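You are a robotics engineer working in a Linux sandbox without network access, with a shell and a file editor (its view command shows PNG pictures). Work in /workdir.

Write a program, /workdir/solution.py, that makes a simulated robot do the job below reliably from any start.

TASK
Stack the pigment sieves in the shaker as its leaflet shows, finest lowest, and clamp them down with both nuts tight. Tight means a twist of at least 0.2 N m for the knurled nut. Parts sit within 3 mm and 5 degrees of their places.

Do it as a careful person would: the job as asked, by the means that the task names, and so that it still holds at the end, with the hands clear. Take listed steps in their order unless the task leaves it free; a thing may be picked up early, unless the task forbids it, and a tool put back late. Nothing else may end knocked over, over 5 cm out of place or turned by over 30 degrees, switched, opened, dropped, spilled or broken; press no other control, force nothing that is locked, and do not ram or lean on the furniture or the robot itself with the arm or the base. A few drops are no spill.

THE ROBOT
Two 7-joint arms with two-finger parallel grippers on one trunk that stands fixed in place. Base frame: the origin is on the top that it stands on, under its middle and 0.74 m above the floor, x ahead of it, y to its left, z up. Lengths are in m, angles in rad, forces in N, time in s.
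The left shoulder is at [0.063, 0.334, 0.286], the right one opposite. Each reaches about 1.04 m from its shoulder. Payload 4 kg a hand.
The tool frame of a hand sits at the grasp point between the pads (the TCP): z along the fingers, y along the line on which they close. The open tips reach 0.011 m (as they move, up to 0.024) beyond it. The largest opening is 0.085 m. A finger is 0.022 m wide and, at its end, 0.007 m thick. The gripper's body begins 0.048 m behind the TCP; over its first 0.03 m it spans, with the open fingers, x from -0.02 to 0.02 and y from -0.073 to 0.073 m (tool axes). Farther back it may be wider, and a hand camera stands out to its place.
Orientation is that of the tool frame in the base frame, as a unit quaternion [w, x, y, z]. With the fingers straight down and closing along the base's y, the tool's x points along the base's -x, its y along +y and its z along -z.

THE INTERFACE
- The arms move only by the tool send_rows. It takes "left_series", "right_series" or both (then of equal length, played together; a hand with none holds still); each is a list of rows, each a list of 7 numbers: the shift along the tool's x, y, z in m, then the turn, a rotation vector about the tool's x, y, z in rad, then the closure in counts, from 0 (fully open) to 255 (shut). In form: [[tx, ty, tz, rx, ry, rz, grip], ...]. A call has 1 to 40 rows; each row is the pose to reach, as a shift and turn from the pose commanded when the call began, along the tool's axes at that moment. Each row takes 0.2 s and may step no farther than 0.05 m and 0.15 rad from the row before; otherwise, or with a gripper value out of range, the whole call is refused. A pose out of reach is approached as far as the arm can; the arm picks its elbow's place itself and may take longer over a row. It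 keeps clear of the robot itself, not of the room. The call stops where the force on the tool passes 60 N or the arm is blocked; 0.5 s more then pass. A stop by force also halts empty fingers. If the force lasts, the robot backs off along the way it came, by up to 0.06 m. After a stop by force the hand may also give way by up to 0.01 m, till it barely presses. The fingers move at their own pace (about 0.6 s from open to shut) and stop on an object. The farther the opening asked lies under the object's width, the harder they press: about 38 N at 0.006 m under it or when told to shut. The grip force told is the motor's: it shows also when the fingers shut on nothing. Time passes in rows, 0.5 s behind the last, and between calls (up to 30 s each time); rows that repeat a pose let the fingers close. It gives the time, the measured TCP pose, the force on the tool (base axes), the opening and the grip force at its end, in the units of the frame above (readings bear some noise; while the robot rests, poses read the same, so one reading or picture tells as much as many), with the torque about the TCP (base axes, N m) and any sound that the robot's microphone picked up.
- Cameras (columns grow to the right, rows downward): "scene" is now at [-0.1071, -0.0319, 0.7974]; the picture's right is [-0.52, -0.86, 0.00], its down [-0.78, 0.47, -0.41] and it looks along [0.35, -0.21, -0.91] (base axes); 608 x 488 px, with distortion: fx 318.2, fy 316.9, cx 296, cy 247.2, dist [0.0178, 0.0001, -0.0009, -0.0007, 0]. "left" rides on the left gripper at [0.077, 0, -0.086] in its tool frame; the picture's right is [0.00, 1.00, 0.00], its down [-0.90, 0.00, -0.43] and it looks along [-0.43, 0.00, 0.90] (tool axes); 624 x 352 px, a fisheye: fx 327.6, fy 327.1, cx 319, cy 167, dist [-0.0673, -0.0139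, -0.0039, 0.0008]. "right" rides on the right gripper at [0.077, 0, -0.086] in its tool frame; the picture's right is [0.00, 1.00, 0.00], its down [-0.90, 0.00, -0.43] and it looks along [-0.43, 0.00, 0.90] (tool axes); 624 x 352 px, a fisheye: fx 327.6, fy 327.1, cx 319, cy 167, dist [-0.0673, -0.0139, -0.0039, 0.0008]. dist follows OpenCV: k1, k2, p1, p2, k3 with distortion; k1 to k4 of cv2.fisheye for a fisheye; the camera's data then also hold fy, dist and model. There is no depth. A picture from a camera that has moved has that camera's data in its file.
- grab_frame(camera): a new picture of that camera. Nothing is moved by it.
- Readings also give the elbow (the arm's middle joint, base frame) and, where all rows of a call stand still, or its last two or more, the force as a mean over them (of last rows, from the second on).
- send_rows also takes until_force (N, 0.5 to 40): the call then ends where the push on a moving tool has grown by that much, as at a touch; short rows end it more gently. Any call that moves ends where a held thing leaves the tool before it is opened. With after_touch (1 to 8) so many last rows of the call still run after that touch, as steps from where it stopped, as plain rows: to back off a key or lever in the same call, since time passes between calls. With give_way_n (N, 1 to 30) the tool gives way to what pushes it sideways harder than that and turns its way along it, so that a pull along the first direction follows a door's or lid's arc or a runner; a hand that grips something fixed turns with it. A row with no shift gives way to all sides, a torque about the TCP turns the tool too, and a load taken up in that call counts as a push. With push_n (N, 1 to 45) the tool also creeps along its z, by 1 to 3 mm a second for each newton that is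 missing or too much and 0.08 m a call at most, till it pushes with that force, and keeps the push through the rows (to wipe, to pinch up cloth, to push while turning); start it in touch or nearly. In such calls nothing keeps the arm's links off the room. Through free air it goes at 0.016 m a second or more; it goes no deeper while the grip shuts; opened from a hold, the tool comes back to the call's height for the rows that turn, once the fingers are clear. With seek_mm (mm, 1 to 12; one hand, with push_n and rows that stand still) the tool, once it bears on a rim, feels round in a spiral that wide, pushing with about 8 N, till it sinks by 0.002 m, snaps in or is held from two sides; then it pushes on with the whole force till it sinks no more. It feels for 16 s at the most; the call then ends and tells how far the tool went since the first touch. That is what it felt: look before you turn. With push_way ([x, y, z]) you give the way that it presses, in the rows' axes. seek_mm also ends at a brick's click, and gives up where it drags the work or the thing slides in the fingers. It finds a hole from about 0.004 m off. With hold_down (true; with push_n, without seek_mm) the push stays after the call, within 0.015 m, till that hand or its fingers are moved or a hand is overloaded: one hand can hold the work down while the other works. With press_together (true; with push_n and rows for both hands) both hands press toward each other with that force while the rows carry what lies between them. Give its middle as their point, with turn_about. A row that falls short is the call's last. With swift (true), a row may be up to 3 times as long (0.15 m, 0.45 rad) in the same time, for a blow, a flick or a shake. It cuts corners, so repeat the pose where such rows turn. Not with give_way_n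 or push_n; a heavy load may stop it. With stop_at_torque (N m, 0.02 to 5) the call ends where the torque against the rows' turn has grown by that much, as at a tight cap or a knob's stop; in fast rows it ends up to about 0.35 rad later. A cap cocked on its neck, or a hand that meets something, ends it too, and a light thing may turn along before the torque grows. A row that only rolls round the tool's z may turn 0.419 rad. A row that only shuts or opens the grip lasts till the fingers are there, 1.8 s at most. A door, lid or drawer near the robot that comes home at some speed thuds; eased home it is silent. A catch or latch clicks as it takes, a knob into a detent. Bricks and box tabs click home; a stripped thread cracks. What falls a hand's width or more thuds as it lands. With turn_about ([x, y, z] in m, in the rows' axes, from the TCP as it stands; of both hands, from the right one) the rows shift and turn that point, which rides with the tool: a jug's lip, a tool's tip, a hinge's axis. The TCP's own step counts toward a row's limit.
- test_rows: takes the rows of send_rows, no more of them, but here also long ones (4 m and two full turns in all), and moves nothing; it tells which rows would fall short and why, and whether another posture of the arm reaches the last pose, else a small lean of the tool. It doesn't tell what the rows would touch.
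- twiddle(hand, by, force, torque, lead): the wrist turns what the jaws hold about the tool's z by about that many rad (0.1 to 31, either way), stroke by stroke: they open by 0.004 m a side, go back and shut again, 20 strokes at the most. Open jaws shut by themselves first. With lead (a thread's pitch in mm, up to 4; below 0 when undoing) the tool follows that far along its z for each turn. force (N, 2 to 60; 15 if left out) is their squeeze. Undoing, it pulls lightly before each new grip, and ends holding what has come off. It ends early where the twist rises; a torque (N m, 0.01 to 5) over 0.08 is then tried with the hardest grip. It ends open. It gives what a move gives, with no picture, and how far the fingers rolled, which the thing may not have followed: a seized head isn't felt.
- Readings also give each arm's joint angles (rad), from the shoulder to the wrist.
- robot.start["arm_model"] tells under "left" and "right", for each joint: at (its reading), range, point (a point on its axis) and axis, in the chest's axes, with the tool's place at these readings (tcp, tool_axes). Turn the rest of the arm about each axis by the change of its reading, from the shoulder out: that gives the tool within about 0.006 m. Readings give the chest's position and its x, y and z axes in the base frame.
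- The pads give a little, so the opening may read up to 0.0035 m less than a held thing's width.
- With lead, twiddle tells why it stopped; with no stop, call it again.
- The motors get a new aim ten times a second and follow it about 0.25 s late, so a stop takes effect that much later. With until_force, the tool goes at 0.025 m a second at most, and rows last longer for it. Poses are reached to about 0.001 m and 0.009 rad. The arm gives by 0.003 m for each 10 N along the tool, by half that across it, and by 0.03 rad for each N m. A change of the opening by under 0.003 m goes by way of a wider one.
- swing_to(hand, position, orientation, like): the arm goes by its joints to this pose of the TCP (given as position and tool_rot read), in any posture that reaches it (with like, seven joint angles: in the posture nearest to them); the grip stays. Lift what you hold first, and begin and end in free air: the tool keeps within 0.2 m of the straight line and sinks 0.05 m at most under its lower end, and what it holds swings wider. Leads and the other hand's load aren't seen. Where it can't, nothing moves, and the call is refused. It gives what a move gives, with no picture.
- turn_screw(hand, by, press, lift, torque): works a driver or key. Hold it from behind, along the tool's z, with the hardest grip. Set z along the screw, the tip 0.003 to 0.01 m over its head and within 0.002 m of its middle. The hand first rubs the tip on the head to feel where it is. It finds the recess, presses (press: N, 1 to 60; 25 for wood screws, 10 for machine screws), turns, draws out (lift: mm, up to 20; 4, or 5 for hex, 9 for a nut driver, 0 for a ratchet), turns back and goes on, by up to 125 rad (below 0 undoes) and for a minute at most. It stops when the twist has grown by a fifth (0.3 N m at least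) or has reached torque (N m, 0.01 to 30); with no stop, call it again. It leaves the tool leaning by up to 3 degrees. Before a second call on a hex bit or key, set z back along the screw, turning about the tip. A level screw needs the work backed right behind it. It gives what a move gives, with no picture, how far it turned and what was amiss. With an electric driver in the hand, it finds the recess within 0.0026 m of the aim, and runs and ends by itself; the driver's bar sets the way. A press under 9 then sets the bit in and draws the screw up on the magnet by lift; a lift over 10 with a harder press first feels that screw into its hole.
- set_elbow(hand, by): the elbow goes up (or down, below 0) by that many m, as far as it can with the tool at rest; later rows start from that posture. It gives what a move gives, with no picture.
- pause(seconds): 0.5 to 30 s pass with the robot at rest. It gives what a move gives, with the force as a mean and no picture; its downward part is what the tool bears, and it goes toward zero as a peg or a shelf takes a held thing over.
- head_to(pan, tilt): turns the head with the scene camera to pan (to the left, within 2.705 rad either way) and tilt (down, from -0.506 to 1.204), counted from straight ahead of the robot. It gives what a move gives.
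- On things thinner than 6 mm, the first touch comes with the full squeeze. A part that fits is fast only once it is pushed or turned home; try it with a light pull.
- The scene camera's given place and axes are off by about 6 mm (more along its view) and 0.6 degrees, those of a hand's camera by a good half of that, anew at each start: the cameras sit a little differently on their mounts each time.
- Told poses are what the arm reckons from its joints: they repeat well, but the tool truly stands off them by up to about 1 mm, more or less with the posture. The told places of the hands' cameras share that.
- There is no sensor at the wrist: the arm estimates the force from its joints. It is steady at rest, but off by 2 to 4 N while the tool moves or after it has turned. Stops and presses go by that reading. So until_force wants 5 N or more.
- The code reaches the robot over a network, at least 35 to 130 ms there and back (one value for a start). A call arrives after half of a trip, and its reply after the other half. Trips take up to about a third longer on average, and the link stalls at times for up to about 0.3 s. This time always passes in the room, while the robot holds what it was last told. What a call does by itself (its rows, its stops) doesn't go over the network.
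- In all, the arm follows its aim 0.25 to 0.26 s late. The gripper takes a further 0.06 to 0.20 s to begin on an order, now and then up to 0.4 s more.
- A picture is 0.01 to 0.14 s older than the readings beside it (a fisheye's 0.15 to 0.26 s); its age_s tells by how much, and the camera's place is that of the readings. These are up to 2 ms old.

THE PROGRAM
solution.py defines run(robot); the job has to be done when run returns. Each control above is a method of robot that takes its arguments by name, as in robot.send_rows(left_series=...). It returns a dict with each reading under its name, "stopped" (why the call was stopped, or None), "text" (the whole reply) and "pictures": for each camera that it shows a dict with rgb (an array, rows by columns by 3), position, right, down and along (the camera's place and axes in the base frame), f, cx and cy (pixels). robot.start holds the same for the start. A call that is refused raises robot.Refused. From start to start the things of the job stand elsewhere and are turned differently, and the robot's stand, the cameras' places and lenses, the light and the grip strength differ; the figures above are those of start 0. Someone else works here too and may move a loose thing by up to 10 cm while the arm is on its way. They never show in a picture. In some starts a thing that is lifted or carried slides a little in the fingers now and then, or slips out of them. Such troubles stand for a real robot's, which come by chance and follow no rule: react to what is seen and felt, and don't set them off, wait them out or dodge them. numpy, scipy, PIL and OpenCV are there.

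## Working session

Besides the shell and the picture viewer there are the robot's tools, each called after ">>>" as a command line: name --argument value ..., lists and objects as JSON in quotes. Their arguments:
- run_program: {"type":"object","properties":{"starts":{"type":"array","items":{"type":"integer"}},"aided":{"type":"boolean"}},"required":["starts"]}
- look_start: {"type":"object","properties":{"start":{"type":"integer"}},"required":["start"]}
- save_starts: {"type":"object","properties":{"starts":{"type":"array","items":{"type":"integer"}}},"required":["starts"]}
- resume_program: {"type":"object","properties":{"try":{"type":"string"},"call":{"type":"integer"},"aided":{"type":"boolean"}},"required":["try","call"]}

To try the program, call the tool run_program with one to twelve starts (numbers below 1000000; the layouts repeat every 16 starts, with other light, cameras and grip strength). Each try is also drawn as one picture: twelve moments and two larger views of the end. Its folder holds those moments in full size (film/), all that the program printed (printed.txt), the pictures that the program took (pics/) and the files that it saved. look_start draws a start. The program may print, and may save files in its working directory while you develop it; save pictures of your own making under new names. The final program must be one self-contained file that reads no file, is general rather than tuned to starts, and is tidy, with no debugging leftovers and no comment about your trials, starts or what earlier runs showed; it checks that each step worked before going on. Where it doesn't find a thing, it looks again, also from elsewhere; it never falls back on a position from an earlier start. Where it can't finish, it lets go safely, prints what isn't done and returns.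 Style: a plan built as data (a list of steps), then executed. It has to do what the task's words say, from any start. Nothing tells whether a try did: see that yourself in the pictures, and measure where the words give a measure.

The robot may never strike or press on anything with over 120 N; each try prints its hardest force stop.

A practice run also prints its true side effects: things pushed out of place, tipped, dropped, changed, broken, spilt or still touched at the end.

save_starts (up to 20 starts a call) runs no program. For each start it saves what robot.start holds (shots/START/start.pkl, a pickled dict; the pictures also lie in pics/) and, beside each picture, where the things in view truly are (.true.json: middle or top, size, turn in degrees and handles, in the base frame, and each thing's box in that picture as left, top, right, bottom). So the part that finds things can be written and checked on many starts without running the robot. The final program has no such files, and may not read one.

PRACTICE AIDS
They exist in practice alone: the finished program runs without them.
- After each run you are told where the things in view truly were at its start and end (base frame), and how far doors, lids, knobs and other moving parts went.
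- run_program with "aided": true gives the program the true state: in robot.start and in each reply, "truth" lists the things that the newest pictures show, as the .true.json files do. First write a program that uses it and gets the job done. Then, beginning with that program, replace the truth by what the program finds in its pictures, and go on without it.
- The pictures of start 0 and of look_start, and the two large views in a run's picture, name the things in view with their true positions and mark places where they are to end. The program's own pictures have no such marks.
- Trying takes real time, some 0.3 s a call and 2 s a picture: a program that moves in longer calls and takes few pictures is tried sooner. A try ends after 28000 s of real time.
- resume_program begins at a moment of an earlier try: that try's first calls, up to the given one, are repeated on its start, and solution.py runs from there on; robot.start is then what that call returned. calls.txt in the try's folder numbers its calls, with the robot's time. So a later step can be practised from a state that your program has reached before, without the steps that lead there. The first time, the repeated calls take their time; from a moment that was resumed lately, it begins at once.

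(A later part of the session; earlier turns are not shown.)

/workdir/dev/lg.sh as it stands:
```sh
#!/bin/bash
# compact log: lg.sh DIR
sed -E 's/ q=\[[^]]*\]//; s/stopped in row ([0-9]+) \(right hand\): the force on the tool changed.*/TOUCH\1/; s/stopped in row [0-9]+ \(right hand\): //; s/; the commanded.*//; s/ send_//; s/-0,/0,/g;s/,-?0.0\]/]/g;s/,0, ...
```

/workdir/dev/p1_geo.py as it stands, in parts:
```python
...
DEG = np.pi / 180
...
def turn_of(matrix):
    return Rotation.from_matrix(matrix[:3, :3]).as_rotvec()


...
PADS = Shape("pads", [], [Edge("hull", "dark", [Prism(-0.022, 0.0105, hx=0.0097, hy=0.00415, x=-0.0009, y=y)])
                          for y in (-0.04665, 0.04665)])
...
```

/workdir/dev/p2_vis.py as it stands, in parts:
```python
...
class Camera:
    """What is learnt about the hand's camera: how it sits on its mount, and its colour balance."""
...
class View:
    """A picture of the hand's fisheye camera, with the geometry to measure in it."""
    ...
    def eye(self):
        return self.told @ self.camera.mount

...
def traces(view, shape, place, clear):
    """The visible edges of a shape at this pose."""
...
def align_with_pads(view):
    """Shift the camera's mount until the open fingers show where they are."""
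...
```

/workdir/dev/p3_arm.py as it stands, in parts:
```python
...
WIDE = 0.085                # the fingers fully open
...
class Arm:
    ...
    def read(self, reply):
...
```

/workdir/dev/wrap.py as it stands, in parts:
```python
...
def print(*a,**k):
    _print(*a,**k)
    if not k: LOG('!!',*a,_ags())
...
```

>>> run_program --starts '[33,34,35,36,37,38,40,41]' --aided true

```text
start 33: the program ran to its end; ended at 1194 s after 422 calls; force stops 0; side effects: none; picture: runs/026_start33/film.png
truly, at the start (base frame, m): catch pan middle [0.206, -0.085, 0.026], turned 90.0 degrees; test sieve middle [0.321, -0.575, 0.026], turned 112.0 degrees; test sieve middle [0.261, -0.19, 0.026], turned 77.0 degrees; test sieve middle [0.241, -0.475, 0.026], turned 103.0 degrees; test sieve middle [0.336, -0.09, 0.026], turned 68.0 degrees; sieve cover middle [0.201, -0.575, 0.026], turned 90.0 degrees; clamp bar middle [0.416, -0.33, 0.023], turned 90.0 degrees; knurled nut middle [0.391, -0.474, 0.017], turned -90.0 degrees; knurled nut middle [0.391, -0.186, 0.017], turned -90.0 degrees; sieve board middle [0.301, -0.33, 0.01], turned 90.0 degrees; sieve shaker base middle [0.271, -0.33, 0.094], turned 90.0 degrees; painting t-shirt middle [0.312, -0.774, 0.038], its own corners (two of the hem, then the upper outer ends) [[0.32, -0.854, 0.006], [0.308, -0.782, 0.005], [0.41, -0.725, 0.005], [0.236, -0.829, 0.005]], the middle of its top edge [0.336, -0.687, 0.012], 20% lying open; basket middle [0.321, -0.778, 0.035], turned 0.0 degrees; empty paint tube middle [0.211, 0.098, 0.045], turned 90.0 degrees
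truly, at the end (base frame, m): catch pan middle [0.271, -0.326, 0.037], turned 91.0 degrees; test sieve middle [0.272, -0.326, 0.063], turned 91.0 degrees; test sieve middle [0.272, -0.326, 0.089], turned 91.0 degrees; test sieve middle [0.272, -0.326, 0.115], turned 91.0 degrees; test sieve middle [0.271, -0.326, 0.141], turned 91.0 degrees; sieve cover middle [0.272, -0.326, 0.168], turned 90.0 degrees; clamp bar middle [0.272, -0.327, 0.165], turned 90.0 degrees; knurled nut middle [0.271, -0.386, 0.176], turned 67.0 degrees; knurled nut middle [0.27, -0.266, 0.177], turned -66.0 degrees; sieve shaker base middle [0.271, -0.326, 0.094], turned 90.0 degrees; sieve board middle [0.301, -0.33, 0.01], turned 90.0 degrees; brass nozzle middle [0.211, 0.158, 0.029], turned 90.0 degrees; brass screw cap middle [0.206, 0.44, 0.008], turned -90.0 degrees; palm knob middle [0.211, 0.51, 0.012], turned -90.0 degrees
Could not fit the 500 um sieve: injected drop.
Could not fit the clamp bar: injected drop.
Could not screw on the second nut: injected drop.
Could not screw on the second nut: the second nut does not sit right in the fingers.
Could not recover: it slipped out of the fingers.
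Could not screw on the second nut: the hand is not rid of the second nut.
The sieves are stacked and clamped.

start 34: the program ran to its end; ended at 575 s after 289 calls; force stops 0; side effects: none; picture: runs/026_start34/film.png
truly, at the start (base frame, m): catch pan middle [0.206, -0.085, 0.026], turned 90.0 degrees; test sieve middle [0.321, -0.575, 0.026], turned 112.0 degrees; test sieve middle [0.261, -0.19, 0.026], turned 77.0 degrees; test sieve middle [0.241, -0.475, 0.026], turned 103.0 degrees; test sieve middle [0.336, -0.09, 0.026], turned 68.0 degrees; sieve cover middle [0.201, -0.575, 0.026], turned 90.0 degrees; clamp bar middle [0.416, -0.33, 0.023], turned 90.0 degrees; knurled nut middle [0.391, -0.474, 0.017], turned -90.0 degrees; knurled nut middle [0.391, -0.186, 0.017], turned -90.0 degrees; painting t-shirt middle [0.312, -0.774, 0.038], its own corners (two of the hem, then the upper outer ends) [[0.32, -0.854, 0.006], [0.308, -0.782, 0.005], [0.41, -0.725, 0.005], [0.236, -0.829, 0.005]], the middle of its top edge [0.336, -0.687, 0.012], 20% lying open; basket middle [0.321, -0.778, 0.035], turned 0.0 degrees; sieve board middle [0.301, -0.33, 0.01], turned 90.0 degrees; sieve shaker base middle [0.271, -0.33, 0.094], turned 90.0 degrees; empty paint tube middle [0.211, 0.098, 0.045], turned 90.0 degrees
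truly, at the end (base frame, m): catch pan middle [0.187, -0.096, 0.026], turned 35.0 degrees; test sieve middle [0.321, -0.575, 0.026], turned 112.0 degrees; test sieve middle [0.261, -0.19, 0.026], turned 77.0 degrees; test sieve middle [0.241, -0.475, 0.026], turned 103.0 degrees; test sieve middle [0.336, -0.09, 0.026], turned 68.0 degrees; sieve cover middle [0.201, -0.575, 0.026], turned 90.0 degrees; clamp bar middle [0.416, -0.33, 0.023], turned 90.0 degrees; knurled nut middle [0.391, -0.474, 0.017], turned -90.0 degrees; knurled nut middle [0.391, -0.186, 0.017], turned -90.0 degrees; empty paint tube middle [0.211, 0.098, 0.045], turned 90.0 degrees; yoke middle [0.116, 0.122, 0.016], turned 90.0 degrees; brass nozzle middle [0.211, 0.158, 0.029], turned 90.0 degrees; tube socket middle [0.041, 0.13, 0.021], turned 90.0 degrees; brass screw cap middle [0.206, 0.44, 0.008], turned -90.0 degrees; leaflet middle [-0.114, -0.297, 0.133], turned 85.0 degrees; palm knob middle [0.211, 0.51, 0.012], turned -90.0 degrees
Could not fit the catch pan: the catch pan does not sit right in the fingers.
Could not fit the catch pan: the catch pan does not sit right in the fingers.
Could not fit the catch pan: the catch pan does not sit right in the fingers.
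Could not fit the catch pan: the fingers missed the catch pan.
Could not fit the catch pan: the catch pan does not sit right in the fingers.
Could not fit the catch pan: the catch pan does not sit right in the fingers.
Could not fit the catch pan: the catch pan does not sit right in the fingers.
Could not fit the catch pan: the catch pan does not sit right in the fingers.
Not done: fit the catch pan; fit the 125 um sieve; fit the 250 um sieve; fit the 500 um sieve; fit the 1000 um sieve; fit the cover; fit the clamp bar; screw on the first nut; screw on the second nut; bring the first nut to bear; tighten the first nut; bring the second nut to bear; tighten the second nut; feel that the first nut is still tight; look the clamp over.

start 35: the program ran to its end; ended at 1231 s after 462 calls; force stops 0; side effects: none; picture: runs/026_start35/film.png
truly, at the start (base frame, m): catch pan middle [0.206, -0.085, 0.026], turned 90.0 degrees; test sieve middle [0.321, -0.575, 0.026], turned 112.0 degrees; test sieve middle [0.261, -0.19, 0.026], turned 77.0 degrees; test sieve middle [0.241, -0.475, 0.026], turned 103.0 degrees; test sieve middle [0.336, -0.09, 0.026], turned 68.0 degrees; sieve cover middle [0.201, -0.575, 0.026], turned 90.0 degrees; clamp bar middle [0.416, -0.33, 0.023], turned 90.0 degrees; knurled nut middle [0.391, -0.474, 0.017], turned -90.0 degrees; knurled nut middle [0.391, -0.186, 0.017], turned -90.0 degrees; sieve shaker base middle [0.271, -0.33, 0.094], turned 90.0 degrees; sieve board middle [0.301, -0.33, 0.01], turned 90.0 degrees; empty paint tube middle [0.211, 0.098, 0.045], turned 90.0 degrees
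truly, at the end (base frame, m): catch pan middle [0.272, -0.33, 0.037], turned 89.0 degrees; test sieve middle [0.272, -0.33, 0.063], turned 88.0 degrees; test sieve middle [0.272, -0.331, 0.089], turned 90.0 degrees; test sieve middle [0.273, -0.331, 0.115], turned 91.0 degrees; test sieve middle [0.272, -0.331, 0.141], turned 89.0 degrees; sieve cover middle [0.273, -0.331, 0.168], turned 89.0 degrees; clamp bar middle [0.272, -0.331, 0.165], turned 90.0 degrees; knurled nut middle [0.271, -0.39, 0.176], turned 73.0 degrees; knurled nut middle [0.272, -0.27, 0.177], turned -70.0 degrees; sieve shaker base middle [0.271, -0.33, 0.094], turned 90.0 degrees; sieve board middle [0.301, -0.33, 0.01], turned 90.0 degrees; brass nozzle middle [0.211, 0.158, 0.029], turned 90.0 degrees; brass screw cap middle [0.206, 0.44, 0.008], turned -90.0 degrees; palm knob middle [0.211, 0.51, 0.012], turned -90.0 degrees; empty paint tube middle [0.211, 0.098, 0.045], turned 90.0 degrees
Could not fit the 125 um sieve: injected drop.
Could not screw on the second nut: the fingers missed the second nut.
Could not screw on the second nut: the fingers met something.
Could not screw on the second nut: the fingers met something.
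Could not screw on the second nut: injected drop.
Could not screw on the second nut: the fingers missed the second nut.
The sieves are stacked and clamped.

start 36: the program ran to its end; ended at 1427 s after 487 calls; force stops 0; side effects: none; picture: runs/026_start36/film.png
truly, at the start (base frame, m): catch pan middle [0.206, -0.085, 0.026], turned 90.0 degrees; test sieve middle [0.321, -0.575, 0.026], turned 112.0 degrees; test sieve middle [0.261, -0.19, 0.026], turned 77.0 degrees; test sieve middle [0.241, -0.475, 0.026], turned 103.0 degrees; test sieve middle [0.336, -0.09, 0.026], turned 68.0 degrees; sieve cover middle [0.201, -0.575, 0.026], turned 90.0 degrees; clamp bar middle [0.416, -0.33, 0.023], turned 90.0 degrees; knurled nut middle [0.391, -0.474, 0.017], turned -90.0 degrees; knurled nut middle [0.391, -0.186, 0.017], turned -90.0 degrees; sieve shaker base middle [0.271, -0.33, 0.094], turned 90.0 degrees; sieve board middle [0.301, -0.33, 0.01], turned 90.0 degrees; painting t-shirt middle [0.312, -0.774, 0.038], its own corners (two of the hem, then the upper outer ends) [[0.32, -0.854, 0.006], [0.308, -0.782, 0.005], [0.41, -0.725, 0.005], [0.236, -0.829, 0.005]], the middle of its top edge [0.336, -0.687, 0.012], 20% lying open; basket middle [0.321, -0.778, 0.035], turned 0.0 degrees; empty paint tube middle [0.211, 0.098, 0.045], turned 90.0 degrees; brass nozzle middle [0.211, 0.158, 0.029], turned 90.0 degrees
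truly, at the end (base frame, m): catch pan middle [0.27, -0.33, 0.037], turned 90.0 degrees; test sieve middle [0.27, -0.33, 0.063], turned 90.0 degrees; test sieve middle [0.271, -0.331, 0.089], turned 90.0 degrees; test sieve middle [0.271, -0.331, 0.115], turned 89.0 degrees; test sieve middle [0.271, -0.331, 0.141], turned 89.0 degrees; sieve cover middle [0.271, -0.331, 0.168], turned 91.0 degrees; clamp bar middle [0.271, -0.331, 0.165], turned 90.0 degrees; knurled nut middle [0.27, -0.39, 0.176], turned 3.0 degrees; knurled nut middle [0.271, -0.27, 0.177], turned -62.0 degrees; sieve shaker base middle [0.27, -0.33, 0.094], turned 90.0 degrees; sieve board middle [0.301, -0.33, 0.01], turned 90.0 degrees; brass nozzle middle [0.211, 0.158, 0.029], turned 90.0 degrees; brass screw cap middle [0.206, 0.44, 0.008], turned -90.0 degrees; palm knob middle [0.211, 0.51, 0.012], turned -90.0 degrees
Could not fit the cover: it slipped out of the fingers.
Could not fit the clamp bar: injected drop.
Could not screw on the first nut: it slipped out of the fingers.
Could not screw on the second nut: injected drop.
The sieves are stacked and clamped.

start 37: the program ran to its end; ended at 1139 s after 378 calls; force stops 0; side effects: none; picture: runs/026_start37/film.png
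truly, at the start (base frame, m): catch pan middle [0.206, -0.085, 0.026], turned 90.0 degrees; test sieve middle [0.321, -0.575, 0.026], turned 112.0 degrees; test sieve middle [0.261, -0.19, 0.026], turned 77.0 degrees; test sieve middle [0.241, -0.475, 0.026], turned 103.0 degrees; test sieve middle [0.336, -0.09, 0.026], turned 68.0 degrees; sieve cover middle [0.201, -0.575, 0.026], turned 90.0 degrees; clamp bar middle [0.416, -0.33, 0.023], turned 90.0 degrees; knurled nut middle [0.391, -0.474, 0.017], turned -90.0 degrees; knurled nut middle [0.391, -0.186, 0.017], turned -90.0 degrees; sieve shaker base middle [0.271, -0.33, 0.094], turned 90.0 degrees; sieve board middle [0.301, -0.33, 0.01], turned 90.0 degrees; painting t-shirt middle [0.312, -0.774, 0.038], its own corners (two of the hem, then the upper outer ends) [[0.32, -0.854, 0.006], [0.308, -0.782, 0.005], [0.41, -0.725, 0.005], [0.236, -0.829, 0.005]], the middle of its top edge [0.336, -0.687, 0.012], 20% lying open; basket middle [0.321, -0.778, 0.035], turned 0.0 degrees; empty paint tube middle [0.211, 0.098, 0.045], turned 90.0 degrees; brass nozzle middle [0.211, 0.158, 0.029], turned 90.0 degrees
truly, at the end (base frame, m): catch pan middle [0.272, -0.33, 0.037], turned 89.0 degrees; test sieve middle [0.272, -0.33, 0.063], turned 89.0 degrees; test sieve middle [0.271, -0.33, 0.089], turned 89.0 degrees; test sieve middle [0.272, -0.33, 0.115], turned 90.0 degrees; test sieve middle [0.272, -0.33, 0.141], turned 90.0 degrees; sieve cover middle [0.273, -0.33, 0.168], turned 89.0 degrees; clamp bar middle [0.272, -0.331, 0.165], turned 90.0 degrees; knurled nut middle [0.271, -0.39, 0.176], turned 65.0 degrees; knurled nut middle [0.272, -0.27, 0.177], turned -61.0 degrees; sieve shaker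 base middle [0.272, -0.33, 0.094], turned 90.0 degrees; sieve board middle [0.301, -0.33, 0.01], turned 90.0 degrees; brass nozzle middle [0.211, 0.158, 0.029], turned 90.0 degrees; brass screw cap middle [0.206, 0.44, 0.008], turned -90.0 degrees; palm knob middle [0.211, 0.51, 0.012], turned -90.0 degrees
Could not fit the clamp bar: injected drop.
Could not screw on the first nut: injected drop.
The sieves are stacked and clamped.

start 38: the program ran to its end; ended at 1072 s after 381 calls; force stops 0; side effects: none; picture: runs/026_start38/film.png
truly, at the start (base frame, m): catch pan middle [0.206, -0.085, 0.026], turned 90.0 degrees; test sieve middle [0.321, -0.575, 0.026], turned 112.0 degrees; test sieve middle [0.261, -0.19, 0.026], turned 77.0 degrees; test sieve middle [0.241, -0.475, 0.026], turned 103.0 degrees; test sieve middle [0.336, -0.09, 0.026], turned 68.0 degrees; sieve cover middle [0.201, -0.575, 0.026], turned 90.0 degrees; clamp bar middle [0.416, -0.33, 0.023], turned 90.0 degrees; knurled nut middle [0.391, -0.474, 0.017], turned -90.0 degrees; knurled nut middle [0.391, -0.186, 0.017], turned -90.0 degrees; sieve shaker base middle [0.271, -0.33, 0.094], turned 90.0 degrees; sieve board middle [0.301, -0.33, 0.01], turned 90.0 degrees; empty paint tube middle [0.211, 0.098, 0.045], turned 90.0 degrees; painting t-shirt middle [0.312, -0.774, 0.038], its own corners (two of the hem, then the upper outer ends) [[0.32, -0.854, 0.006], [0.309, -0.782, 0.005], [0.41, -0.725, 0.005], [0.236, -0.829, 0.005]], the middle of its top edge [0.336, -0.686, 0.012], 20% lying open; brass nozzle middle [0.211, 0.158, 0.029], turned 90.0 degrees; basket middle [0.321, -0.778, 0.035], turned 0.0 degrees
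truly, at the end (base frame, m): catch pan middle [0.272, -0.331, 0.037], turned 89.0 degrees; test sieve middle [0.271, -0.331, 0.063], turned 89.0 degrees; test sieve middle [0.271, -0.331, 0.089], turned 90.0 degrees; test sieve middle [0.271, -0.331, 0.115], turned 89.0 degrees; test sieve middle [0.272, -0.331, 0.141], turned 76.0 degrees; sieve cover middle [0.271, -0.331, 0.168], turned 90.0 degrees; clamp bar middle [0.272, -0.331, 0.165], turned 90.0 degrees; knurled nut middle [0.271, -0.39, 0.176], turned 65.0 degrees; knurled nut middle [0.271, -0.27, 0.177], turned -61.0 degrees; sieve shaker base middle [0.271, -0.33, 0.094], turned 90.0 degrees; sieve board middle [0.301, -0.33, 0.01], turned 90.0 degrees; brass nozzle middle [0.211, 0.158, 0.029], turned 90.0 degrees; brass screw cap middle [0.206, 0.44, 0.008], turned -90.0 degrees; palm knob middle [0.211, 0.51, 0.012], turned -90.0 degrees
Could not fit the 1000 um sieve: injected drop.
Could not fit the clamp bar: injected drop.
Could not screw on the second nut: injected drop.
The sieves are stacked and clamped.

start 40: the program ran to its end; ended at 1197 s after 429 calls; force stops 0; side effects: none; picture: runs/026_start40/film.png
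truly, at the start (base frame, m): catch pan middle [0.206, -0.085, 0.026], turned 90.0 degrees; test sieve middle [0.321, -0.575, 0.026], turned 112.0 degrees; test sieve middle [0.261, -0.19, 0.026], turned 77.0 degrees; test sieve middle [0.241, -0.475, 0.026], turned 103.0 degrees; test sieve middle [0.336, -0.09, 0.026], turned 68.0 degrees; sieve cover middle [0.201, -0.575, 0.026], turned 90.0 degrees; clamp bar middle [0.416, -0.33, 0.023], turned 90.0 degrees; knurled nut middle [0.391, -0.474, 0.017], turned -90.0 degrees; knurled nut middle [0.391, -0.186, 0.017], turned -90.0 degrees; sieve shaker base middle [0.271, -0.33, 0.094], turned 90.0 degrees; sieve board middle [0.301, -0.33, 0.01], turned 90.0 degrees; empty paint tube middle [0.211, 0.098, 0.045], turned 90.0 degrees; painting t-shirt middle [0.312, -0.774, 0.038], its own corners (two of the hem, then the upper outer ends) [[0.32, -0.854, 0.006], [0.308, -0.782, 0.005], [0.41, -0.725, 0.005], [0.236, -0.829, 0.005]], the middle of its top edge [0.336, -0.687, 0.012], 20% lying open; basket middle [0.321, -0.778, 0.035], turned 0.0 degrees; brass nozzle middle [0.211, 0.158, 0.029], turned 90.0 degrees
truly, at the end (base frame, m): catch pan middle [0.271, -0.33, 0.037], turned 89.0 degrees; test sieve middle [0.271, -0.33, 0.063], turned 92.0 degrees; test sieve middle [0.271, -0.331, 0.089], turned 93.0 degrees; test sieve middle [0.271, -0.33, 0.115], turned 90.0 degrees; test sieve middle [0.271, -0.331, 0.141], turned 89.0 degrees; sieve cover middle [0.271, -0.331, 0.168], turned 90.0 degrees; clamp bar middle [0.272, -0.331, 0.165], turned 90.0 degrees; knurled nut middle [0.271, -0.39, 0.176], turned 152.0 degrees; knurled nut middle [0.271, -0.27, 0.177], turned -61.0 degrees; sieve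 shaker base middle [0.271, -0.33, 0.094], turned 90.0 degrees; sieve board middle [0.301, -0.33, 0.01], turned 90.0 degrees; brass nozzle middle [0.211, 0.158, 0.029], turned 90.0 degrees; brass screw cap middle [0.206, 0.44, 0.008], turned -90.0 degrees; palm knob middle [0.211, 0.51, 0.012], turned -90.0 degrees; leaflet middle [-0.115, -0.343, 0.133], turned 91.0 degrees
Could not fit the 250 um sieve: injected drop.
Could not screw on the first nut: injected drop.
Could not screw on the first nut: it slipped out of the fingers.
The sieves are stacked and clamped.

start 41: the program ran to its end; ended at 1154 s after 433 calls; force stops 0; side effects: none; picture: runs/026_start41/film.png
truly, at the start (base frame, m): catch pan middle [0.206, -0.085, 0.026], turned 90.0 degrees; test sieve middle [0.321, -0.575, 0.026], turned 112.0 degrees; test sieve middle [0.261, -0.19, 0.026], turned 77.0 degrees; test sieve middle [0.241, -0.475, 0.026], turned 103.0 degrees; test sieve middle [0.336, -0.09, 0.026], turned 68.0 degrees; sieve cover middle [0.201, -0.575, 0.026], turned 90.0 degrees; clamp bar middle [0.416, -0.33, 0.023], turned 90.0 degrees; knurled nut middle [0.391, -0.474, 0.017], turned -90.0 degrees; knurled nut middle [0.391, -0.186, 0.017], turned -90.0 degrees; sieve shaker base middle [0.271, -0.33, 0.094], turned 90.0 degrees; sieve board middle [0.301, -0.33, 0.01], turned 90.0 degrees
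truly, at the end (base frame, m): catch pan middle [0.271, -0.33, 0.037], turned 89.0 degrees; test sieve middle [0.271, -0.33, 0.063], turned 89.0 degrees; test sieve middle [0.271, -0.332, 0.089], turned 90.0 degrees; test sieve middle [0.271, -0.332, 0.115], turned 90.0 degrees; test sieve middle [0.271, -0.332, 0.141], turned 89.0 degrees; sieve cover middle [0.272, -0.332, 0.168], turned 90.0 degrees; clamp bar middle [0.272, -0.331, 0.165], turned 90.0 degrees; knurled nut middle [0.27, -0.39, 0.176], turned 61.0 degrees; knurled nut middle [0.271, -0.27, 0.177], turned -50.0 degrees; sieve shaker base middle [0.271, -0.33, 0.094], turned 90.0 degrees; sieve board middle [0.301, -0.33, 0.01], turned 90.0 degrees; brass nozzle middle [0.211, 0.158, 0.029], turned 90.0 degrees; brass screw cap middle [0.206, 0.44, 0.008], turned -90.0 degrees; leaflet middle [-0.112, -0.326, 0.133], turned 93.0 degrees; empty paint tube middle [0.211, 0.098, 0.045], turned 90.0 degrees
Could not fit the 250 um sieve: the fingers missed the 250 um sieve.
Could not fit the 250 um sieve: injected drop.
Could not fit the 250 um sieve: the fingers met something.
Could not fit the 250 um sieve: the fingers met something.
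Could not fit the clamp bar: injected drop.
Could not screw on the first nut: injected drop.
The sieves are stacked and clamped.
```

```bash
cd /workdir/dev; ./lg.sh 026_start34 | sed -n 1,110p | cut -c1-260
```

```text
#1 t=4.2 [18] p=[423.1,334.8,360.1] F=[0.2,-1.2,-0.4] op=85.3 g=0  
#2 t=5.7 [4] p=[473.5,-566.0,320.7] F=[-2.3,2.1,-1.5] op=85.3 g=0  
#3 t=13.5 swing [] p=[358.8,-334.7,300.2] F=[-0.9,-0.4,1.7] op=85.3 g=0  
#4 t=14.4 [1] p=[358.9,-334.9,300.2] F=[-0.9,-0.4,1.9] op=85.3 g=0  
#5 t=15.2 [1] p=[358.9,-334.9,300.2] F=[-1.0,-0.1,2.2] op=85.3 g=0  
#6 t=16.4 pause [0.6] p=[358.9,-334.9,300.2] F=[-0.8,-0.3,2.2] op=85.3 g=0  
#7 PIC
  find shaker [277.7,-331.2,9.0]y90.6t0.0 []
#8 t=18.6 pause [0.6] p=[358.9,-334.9,300.2] F=[-0.9,0.2,2.4] op=85.3 g=0  
#9 PIC
#10 t=23.4 [20] p=[318.5,-431.2,224.8] F=[-0.6,1.4,1.0] op=85.3 g=0  
#11 t=24.7 pause [0.6] p=[318.6,-431.2,224.9] F=[-1.2,1.5,0.8] op=85.3 g=0  
#12 PIC basket[321,-778,35]y0t0
#13 t=29.5 [20] p=[340.0,-480.8,224.7] F=[-2.8,1.6,1.4] op=85.3 g=0  
#14 t=30.8 pause [0.6] p=[340.0,-480.7,224.8] F=[-2.5,1.6,1.2] op=85.3 g=0  
#15 PIC
#16 t=34.7 [16] p=[334.5,-180.7,225.3] F=[-4.2,-0.2,0.5] op=85.3 g=0  
#17 t=36.0 pause [0.6] p=[334.4,-180.9,225.4] F=[-3.9,0.4,0.2] op=85.3 g=0  
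#18 PIC tube[211,98,45]y90t0 yoke[116,122,16]y90t0
#19 t=40.7 [20] p=[316.6,-230.7,224.6] F=[-1.9,0.5,-0.1] op=85.3 g=0  
#20 t=42.0 pause [0.6] p=[316.6,-230.7,224.5] F=[-1.8,0.5] op=85.3 g=0  
#21 PIC
  confirm shaker True [270.7,-330.5,9.0]y89.7t0.0 (a=0.80 d=[-6.9,0.8,0,0,0,-0.9])
  confirm shaker True [270.6,-331.6,9.0]y89.7t0.0 (a=0.72 d=[-0.1,-1.1])
  find 1000 um sieve [338.1,-90.2,9.0]y-0.2t0.0 [0.43, 0.5, 0.65, 0.66]
  front 1000 um sieve [338.1,-90.2,9.0]y67.7t0.0
  find 500 um sieve [241.7,-477.6,8.8]y0.5t3.2 [0.46, 0.66, 0.67, 0.68]
  front 500 um sieve [241.7,-477.6,8.8]y102.7t3.2
  find 250 um sieve [260.7,-188.2,9.0]y-0.2t0.0 [0.66, 0.67, 0.69, 0.7]
  front 250 um sieve [260.7,-188.2,9.0]y76.7t0.0
  find 125 um sieve [324.8,-573.8,13.8]y0.5t1.8 [0.65, 0.77, 0.78]
  front 125 um sieve [324.8,-573.8,13.8]y113.8t1.8
  find catch pan [204.7,-84.1,10.4]y0.3t4.3 [0.79, 0.8, 0.81, 0.82]
  find cover [202.1,-576.5,13.2]y0.2t5.4 [0.58, 0.59, 0.84, 0.85]
  find clamp bar [417.8,-330.3,15.6]y90.1t0.9 [0.52, 0.66, 0.82, 0.83]
  find first nut [391.9,-184.9,4.6]y0.0t0.5 [0.71, 0.72, 0.73, 0.74]
  find second nut [392.4,-474.2,24.0]y-0.1t180.0 [0.67, 0.68, 0.69, 0.71]
  confirm shaker True [270.7,-330.3,9.0]y89.8t0.0 (a=0.86 d=[0,1.3])
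  confirm 1000 um sieve True [338.0,-90.2,9.0]y67.7t0.0 (a=0.67 d=[-0.1,0]) (a=0.66 d=[-1.1,-0.6,-1.0,-2.3,1.8])
  confirm 500 um sieve True [241.6,-477.4,8.8]y102.7t3.2 (a=0.67 d=[-0.1,0.2]) (a=0.69 d=[0.1,0.7,-0.2,1.4,-0.4])
  confirm 250 um sieve True [260.7,-188.2,9.0]y76.7t0.0 (a=0.72 d=[0,0]) (a=0.68 d=[-0.6,-0.6,-1.8,-1.8,0.9])
  confirm 125 um sieve True [324.5,-573.8,13.8]y113.8t1.8 (a=0.77 d=[-0.3,0]) (a=0.77 d=[0,-0.1,-0.1,0,0])
  confirm catch pan True [204.6,-83.8,10.4]y89.7t4.3 (a=0.78 d=[-0.1,0.3]) (a=0.77 d=[0.6,-0.3,0.5,0,-0.2])
  confirm cover True [201.7,-576.3,13.2]y90.0t5.4 (a=0.80 d=[-0.4,0.2]) (a=0.83 d=[0,0.1,0.1,0.2,0.3])
  confirm clamp bar True [417.7,-330.4,15.6]y90.0t0.9 (a=0.83 d=[-0.1,-0.1]) (a=0.83 d=[-0.1,-0.1,0.3,0,1.1])
  confirm first nut True [391.9,-184.8,4.6]y89.7t0.5 (a=0.73 d=[0,0.1]) (a=0.75 d=[-0.1,-0.1,0.3,0.7,0.7])
  confirm second nut True [392.3,-474.2,24.0]y89.7t180.0 (a=0.66 d=[-0.1,0]) (a=0.66 d=[0.5,0.1,-0.1,-3.9,4.5])
  front 125 um sieve [324.5,-573.8,13.8]y113.8t1.8
  front 250 um sieve [260.7,-188.2,9.0]y77.7t0.0
  front 500 um sieve [241.6,-477.4,8.8]y105.7t3.2
  front 1000 um sieve [338.0,-90.2,9.0]y68.7t0.0
== grasp catch pan [-0.0,0.0]y0.0t0.0 [0.0,-35.7,37.0]y-0.0t180.0 -> [270.7,-330.3,21.0]y89.8t0.0
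#22 t=73.4 [1] p=[316.6,-230.7,224.5] F=[-1.7,0.8,0.9] op=30.4 g=0  
#23 t=76.8 [14] p=[242.5,-84.4,119.3] F=[-0.1,0.4,-0.2] op=30.4 g=0  
#24 t=78.1 pause [0.6] p=[242.7,-84.4,120.2] F=[-0.4,0.0,-0.5] op=30.4 g=0  
#25 PIC socket[41,130,21]y90t0 leaflet[-114,-297,133]y85t0
  confirm catch pan True [204.2,-78.3,10.4]y89.7t4.3 (a=0.87 d=[-0.4,5.5]) (a=0.96 d=[1.8,-1.5,-0.3,-2.4,-3.7])
#26 t=80.7 [9, 9] p=[242.7,-79.3,79.9] F=[-0.6,1.4,1.3] op=30.4 g=0  
#27 t=82.7 [7, 8] p=[242.3,-79.9,52.6] F=[-0.9,-1.7,0.8] op=30.4 g=0  
#28 t=84.2 [4, 6] p=[243.2,-79.1,44.9] F=[-0.5,-0.2,-0.1] op=30.4 g=0  
#29 t=85.4 [1] p=[243.1,-79.1,44.9] F=[-0.4,0.0,-1.2] op=3.9 g=29  
#30 t=86.8 [4] p=[242.8,-78.9,107.8] F=[0.1,-1.0,-3.8] op=3.9 g=29  
#31 t=88.0 pause [0.6] p=[242.8,-78.9,107.5] F=[0.1,-0.9,-3.2] op=3.9 g=29  
#32 PIC pan[206,-78,91]y80t4
!! Could not fit the catch pan: the catch pan does not sit right in the fingers. (a=0.20 d=[0,-0.9,1.5,0,0]) (a=0.48 d=[5.0,-1.1,-5.1,-4.0,-1.6])
#33 t=89.0 [1] p=[242.8,-78.9,107.5] F=[0.1,-0.8,-3.2] op=3.9 g=28  
#34 t=90.3 [3] p=[242.9,-79.6,69.2] F=[0.3,-0.5,-3.5] op=3.9 g=29  
#35 t=94.0 [16, 6] p=[242.7,-79.2,44.5] F=[-0.8,3.6,0.9] op=3.9 g=28  TOUCH15
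#36 t=95.2 [1] p=[242.7,-79.2,44.5] F=[-0.8,3.4,0.3] op=29.9 g=0  
#37 t=103.7 [39] p=[312.4,-397.4,225.1] F=[-0.5,2.2,2.3] op=29.9 g=0  
#38 t=104.9 [1] p=[312.6,-397.5,225.3] F=[-0.2,1.1,3.5] op=85.3 g=0  
#39 t=106.1 pause [0.6] p=[312.6,-397.5,225.3] F=[-0.1,1.0,3.5] op=85.3 g=0  
#40 PIC pan[206,-79,26]y81t0
#41 t=112.0 [25] p=[309.6,-260.2,225.4] F=[-1.3,3.2,-1.5] op=85.3 g=0  
#42 t=112.8 [1] p=[309.6,-260.3,225.4] F=[-1.3,3.1,-1.5] op=85.3 g=0  
#43 t=114.0 pause [0.6] p=[309.6,-260.3,225.4] F=[-1.2,3.1,-1.8] op=85.3 g=0  
#44 PIC
  find shaker [271.1,-330.1,9.0]y89.9t0.0 [0.38, 0.39, 1.0]
#45 t=118.2 [14] p=[284.1,-77.8,224.5] F=[0.0,0.6,2.3] op=85.3 g=0  
#46 t=119.1 [1] p=[284.1,-78.0,224.7] F=[-0.2,0.4,2.4] op=85.3 g=0  
#47 t=120.3 pause [0.6] p=[284.1,-78.0,224.6] F=[-0.2,0.4,2.0] op=85.3 g=0  
#48 PIC
#49 t=126.1 [25] p=[163.9,-9.4,225.3] F=[2.1,0.1,0.4] op=85.3 g=0  
#50 t=127.0 [1] p=[164.0,-9.4,225.4] F=[2.3,0.2,0.3] op=85.3 g=0  
#51 t=128.2 pause [0.6] p=[164.0,-9.4,225.3] F=[2.0,-0.1,0.2] op=85.3 g=0  
#52 PIC
  find catch pan [206.5,-79.9,7.0]y0.0t1.8 [0.59, 0.61, 0.71, 1.0]
#53 t=129.9 [1] p=[164.0,-9.4,225.3] F=[2.2,-0.3,0.2] op=85.3 g=0  
== grasp catch pan [-0.0,0.0]y0.0t0.0 [0.0,-35.7,37.0]y-0.0t180.0 -> [271.1,-330.1,21.0]y89.9t0.0
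#54 t=131.5 [1] p=[163.9,-9.4,225.3] F=[2.1,-0.4,0.4] op=29.6 g=0  
#55 t=132.4 set_e [0.3] p=[163.9,-9.4,225.3] F=[2.0,-0.3,0.3] op=29.6 g=0  
#56 t=134.3 [6] p=[164.1,-9.8,320.3] F=[0.0,0.3,0.1] op=29.6 g=0  
#57 t=137.3 swing [] p=[358.9,-335.5,299.9] F=[-0.9,2.4,2.2] op=29.6 g=0  
#58 t=142.7 [24] p=[241.4,-78.4,119.6] F=[0.3,0.1,2.9] op=29.6 g=0  
#59 t=144.0 pause [0.6] p=[241.4,-78.4,119.5] F=[0.5,0.1,2.2] op=29.6 g=0  
#60 PIC
  confirm catch pan True [205.8,-74.9,7.0]y90.0t1.8 (a=0.96 d=[-0.6,5.0])
#61 t=146.6 [9, 9] p=[241.9,-74.4,78.7] F=[-0.4,-0.8,-1.3] op=29.6 g=0  
#62 t=148.6 [7, 8] p=[241.7,-73.2,51.6] F=[0.8,0.9,2.2] op=29.6 g=0  
#63 t=150.3 [5, 6] p=[241.8,-74.1,43.8] F=[-0.8,1.4,0.3] op=29.6 g=0  
#64 t=151.5 [1] p=[242.3,-73.6,44.0] F=[-1.7,1.5,-0.6] op=3.9 g=29  
#65 t=152.9 [4] p=[242.0,-73.7,110.5] F=[-1.8,1.2,-4.6] op=3.9 g=28  
#66 t=154.2 pause [0.6] p=[242.0,-73.9,110.1] F=[-2.1,1.9,-4.4] op=3.9 g=29  
#67 PIC pan[206,-74,92]y73t0
!! Could not fit the catch pan: the catch pan does not sit right in the fingers. (a=0.14 d=[0,-0.8,1.9,0,0]) (a=0.51 d=[5.9,-0.8,-2.4,-0.4,0.6])
#68 t=155.2 [1] p=[242.0,-73.9,110.1] F=[-1.9,1.5,-4.4] op=3.9 g=29  
#69 t=156.6 [4] p=[241.8,-73.4,68.7] F=[-2.2,2.1,-2.2] op=3.9 g=28  
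#70 t=160.5 [16, 6] p=[241.9,-74.0,42.5] F=[-1.5,-1.1,1.1] op=3.9 g=29  TOUCH16
#71 t=161.7 [1] p=[241.9,-73.9,42.4] F=[-1.6,-0.9,-1.2] op=29.9 g=0  
#72 t=169.9 [38] p=[311.9,-399.2,223.3] F=[-0.6,-0.6,0.5] op=29.9 g=0  
```

```bash
cd /workdir/dev && cat vt.py; ls ../runs/026_start34 | head -20; cat > t30.py <<'E'
import sys,pickle,glob
sys.dont_write_bytecode=True
src=''.join(open(f).read() for f in ['p1_geo.py','p2_vis.py','p3_arm.py','p4_bench.py','p5_job.py'])
exec(src)
def load(f,cam):
    d=pickle.load(open(f,'rb'));T=np.eye(4);T[:3,:3]=d['R'];T[:3,3]=d['p']
    return View(d['pic'],T,min(d['opening'],WIDE),cam),d['truth']
def draw(view,items,scale=2):
    im=cv2.resize(view.picture['rgb'],None,fx=scale,fy=scale,interpolation=cv2.INTER_CUBIC)
    for shape,place in items:
        for t in traces(view,shape,place,np.ones(view.size,np.float32)):
            for p in t.pixels: cv2.circle(im,tuple(np.round((p+.5)*scale-.5).astype(int).tolist()),1,(255,0,255),-1)
    return im
if __name__=='__main__':
    run=sys.argv[1]
    fs=sorted(glob.glob(f'../runs/{run}/*.pkl'))
    cam=Camera();v,_=load(fs[0],cam);m0=cam.mount.copy();align_with_pads(v)
    print(np.round((cam.mount-m0)[:3,3]*1e3,1))
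    a=draw(v,[(PADS,v.hand)])
    cam.mount,_=pickle.load(open(f'../runs/{run}/cam.cal','rb'))
    print(np.round((cam.mount-m0)[:3,3]*1e3,1),np.round(turn_of(cam.mount)/DEG,2))
    v,_=load(fs[3],cam);b=draw(v,[(PADS,v.hand)])
    cv2.imwrite('/tmp/a.png',np.vstack([a,b])[...,::-1])
E
python3 t30.py 026_start34
```

```text
exec(''.join(open('/workdir/dev/'+f).read() for f in 'p1_geo.py p2_vis.py p3_arm.py p4_bench.py p5_job.py'.split()))
import pickle,glob,time,sys
from mont import mont
np.set_printoptions(precision=2,suppress=True,linewidth=200)
def loadv(f,cam):
    d=pickle.load(open(f,'rb'));H=np.eye(4);H[:3,:3]=d['R'];H[:3,3]=d['p']
    v=View(d['pic'],H,min(.085,d.get('opening',.085)),cam);v.truth=d.get('truth');v.name=f.split('/')[-1][:-4];v.opening=d.get('opening',.085);return v
def runcam(R):
    c=Camera();c.mount,c.gains=pickle.load(open(R+'/cam.cal','rb'));return c
def draw(view,items=(),S=2,clear=None,box=None,bodies=()):
    im=cv2.resize(view.picture['rgb'][...,::-1],None,fx=S,fy=S,interpolation=cv2.INTER_CUBIC)
    P=lambda p:tuple(np.round((p+.5)*S-.5).astype(int).tolist())
    for b in bodies: cv2.polylines(im,[np.round((view.project(view.hull(b))+.5)*S-.5).astype(np.int32)],True,(255,0,255),1)
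    for it in items:
        sh,pl=it[:2]
        for t in traces(view,sh,pl,it[2] if len(it)>2 else view.clear()):
            if not len(t.points): continue
            o,w=edge_offsets(view,t,3)
            for p,oo,ww in zip(t.pixels,o,w): cv2.circle(im,P(p),0 if S<3 else 1,(0,255,0) if ww>.5 and abs(oo)<1.3 else (255,0,255),-1)
    if box: im=im[box[1]*S:box[3]*S,box[0]*S:box[2]*S].copy()
    cv2.putText(im,getattr(view,'name',''),(3,12),0,.45,(0,255,255),1)
    return im
PT=dict(zip('base pan blue green yellow red cover bar nutR nutL'.split(),[BASE,*STACK,*NUTS]));SH={k:p.shape for k,p in PT.items()}
XY=dict(pan=[.206,-.085],blue=[.321,-.575],green=[.261,-.19],yellow=[.241,-.475],red=[.336,-.09],cover=[0.201,-0.575],bar=[.416,-.33],nutL=[.391,-.186],nutR=[.391,-.474],base=[.271,-.33])
T0={k:pose([*XY[k],.019 if k=='bar' else .009],[0,0,np.pi/2]) for k in XY}
def bodies(k,T): return [apply(T,s.corners()) for s in SH[k].solids]
def mv(M): return np.r_[M[:3,3],turn_of(M)]*1000
def fakejob():
    class R: start=pickle.load(open('/workdir/shots/0/start.pkl','rb'))
    j=Job(R);j.bench.places={PT[k]:T0[k] for k in PT};return j
007.pkl
009.pkl
012.pkl
015.pkl
018.pkl
021.pkl
025.pkl
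032.pkl
040.pkl
044.pkl
048.pkl
052.pkl
060.pkl
067.pkl
075.pkl
079.pkl
083.pkl
087.pkl
095.pkl
102.pkl
[-2.7 -8.4 -8.2]
[ -1.8 -11.3  -6.9] [-1.47 -0.26  0.31]
```

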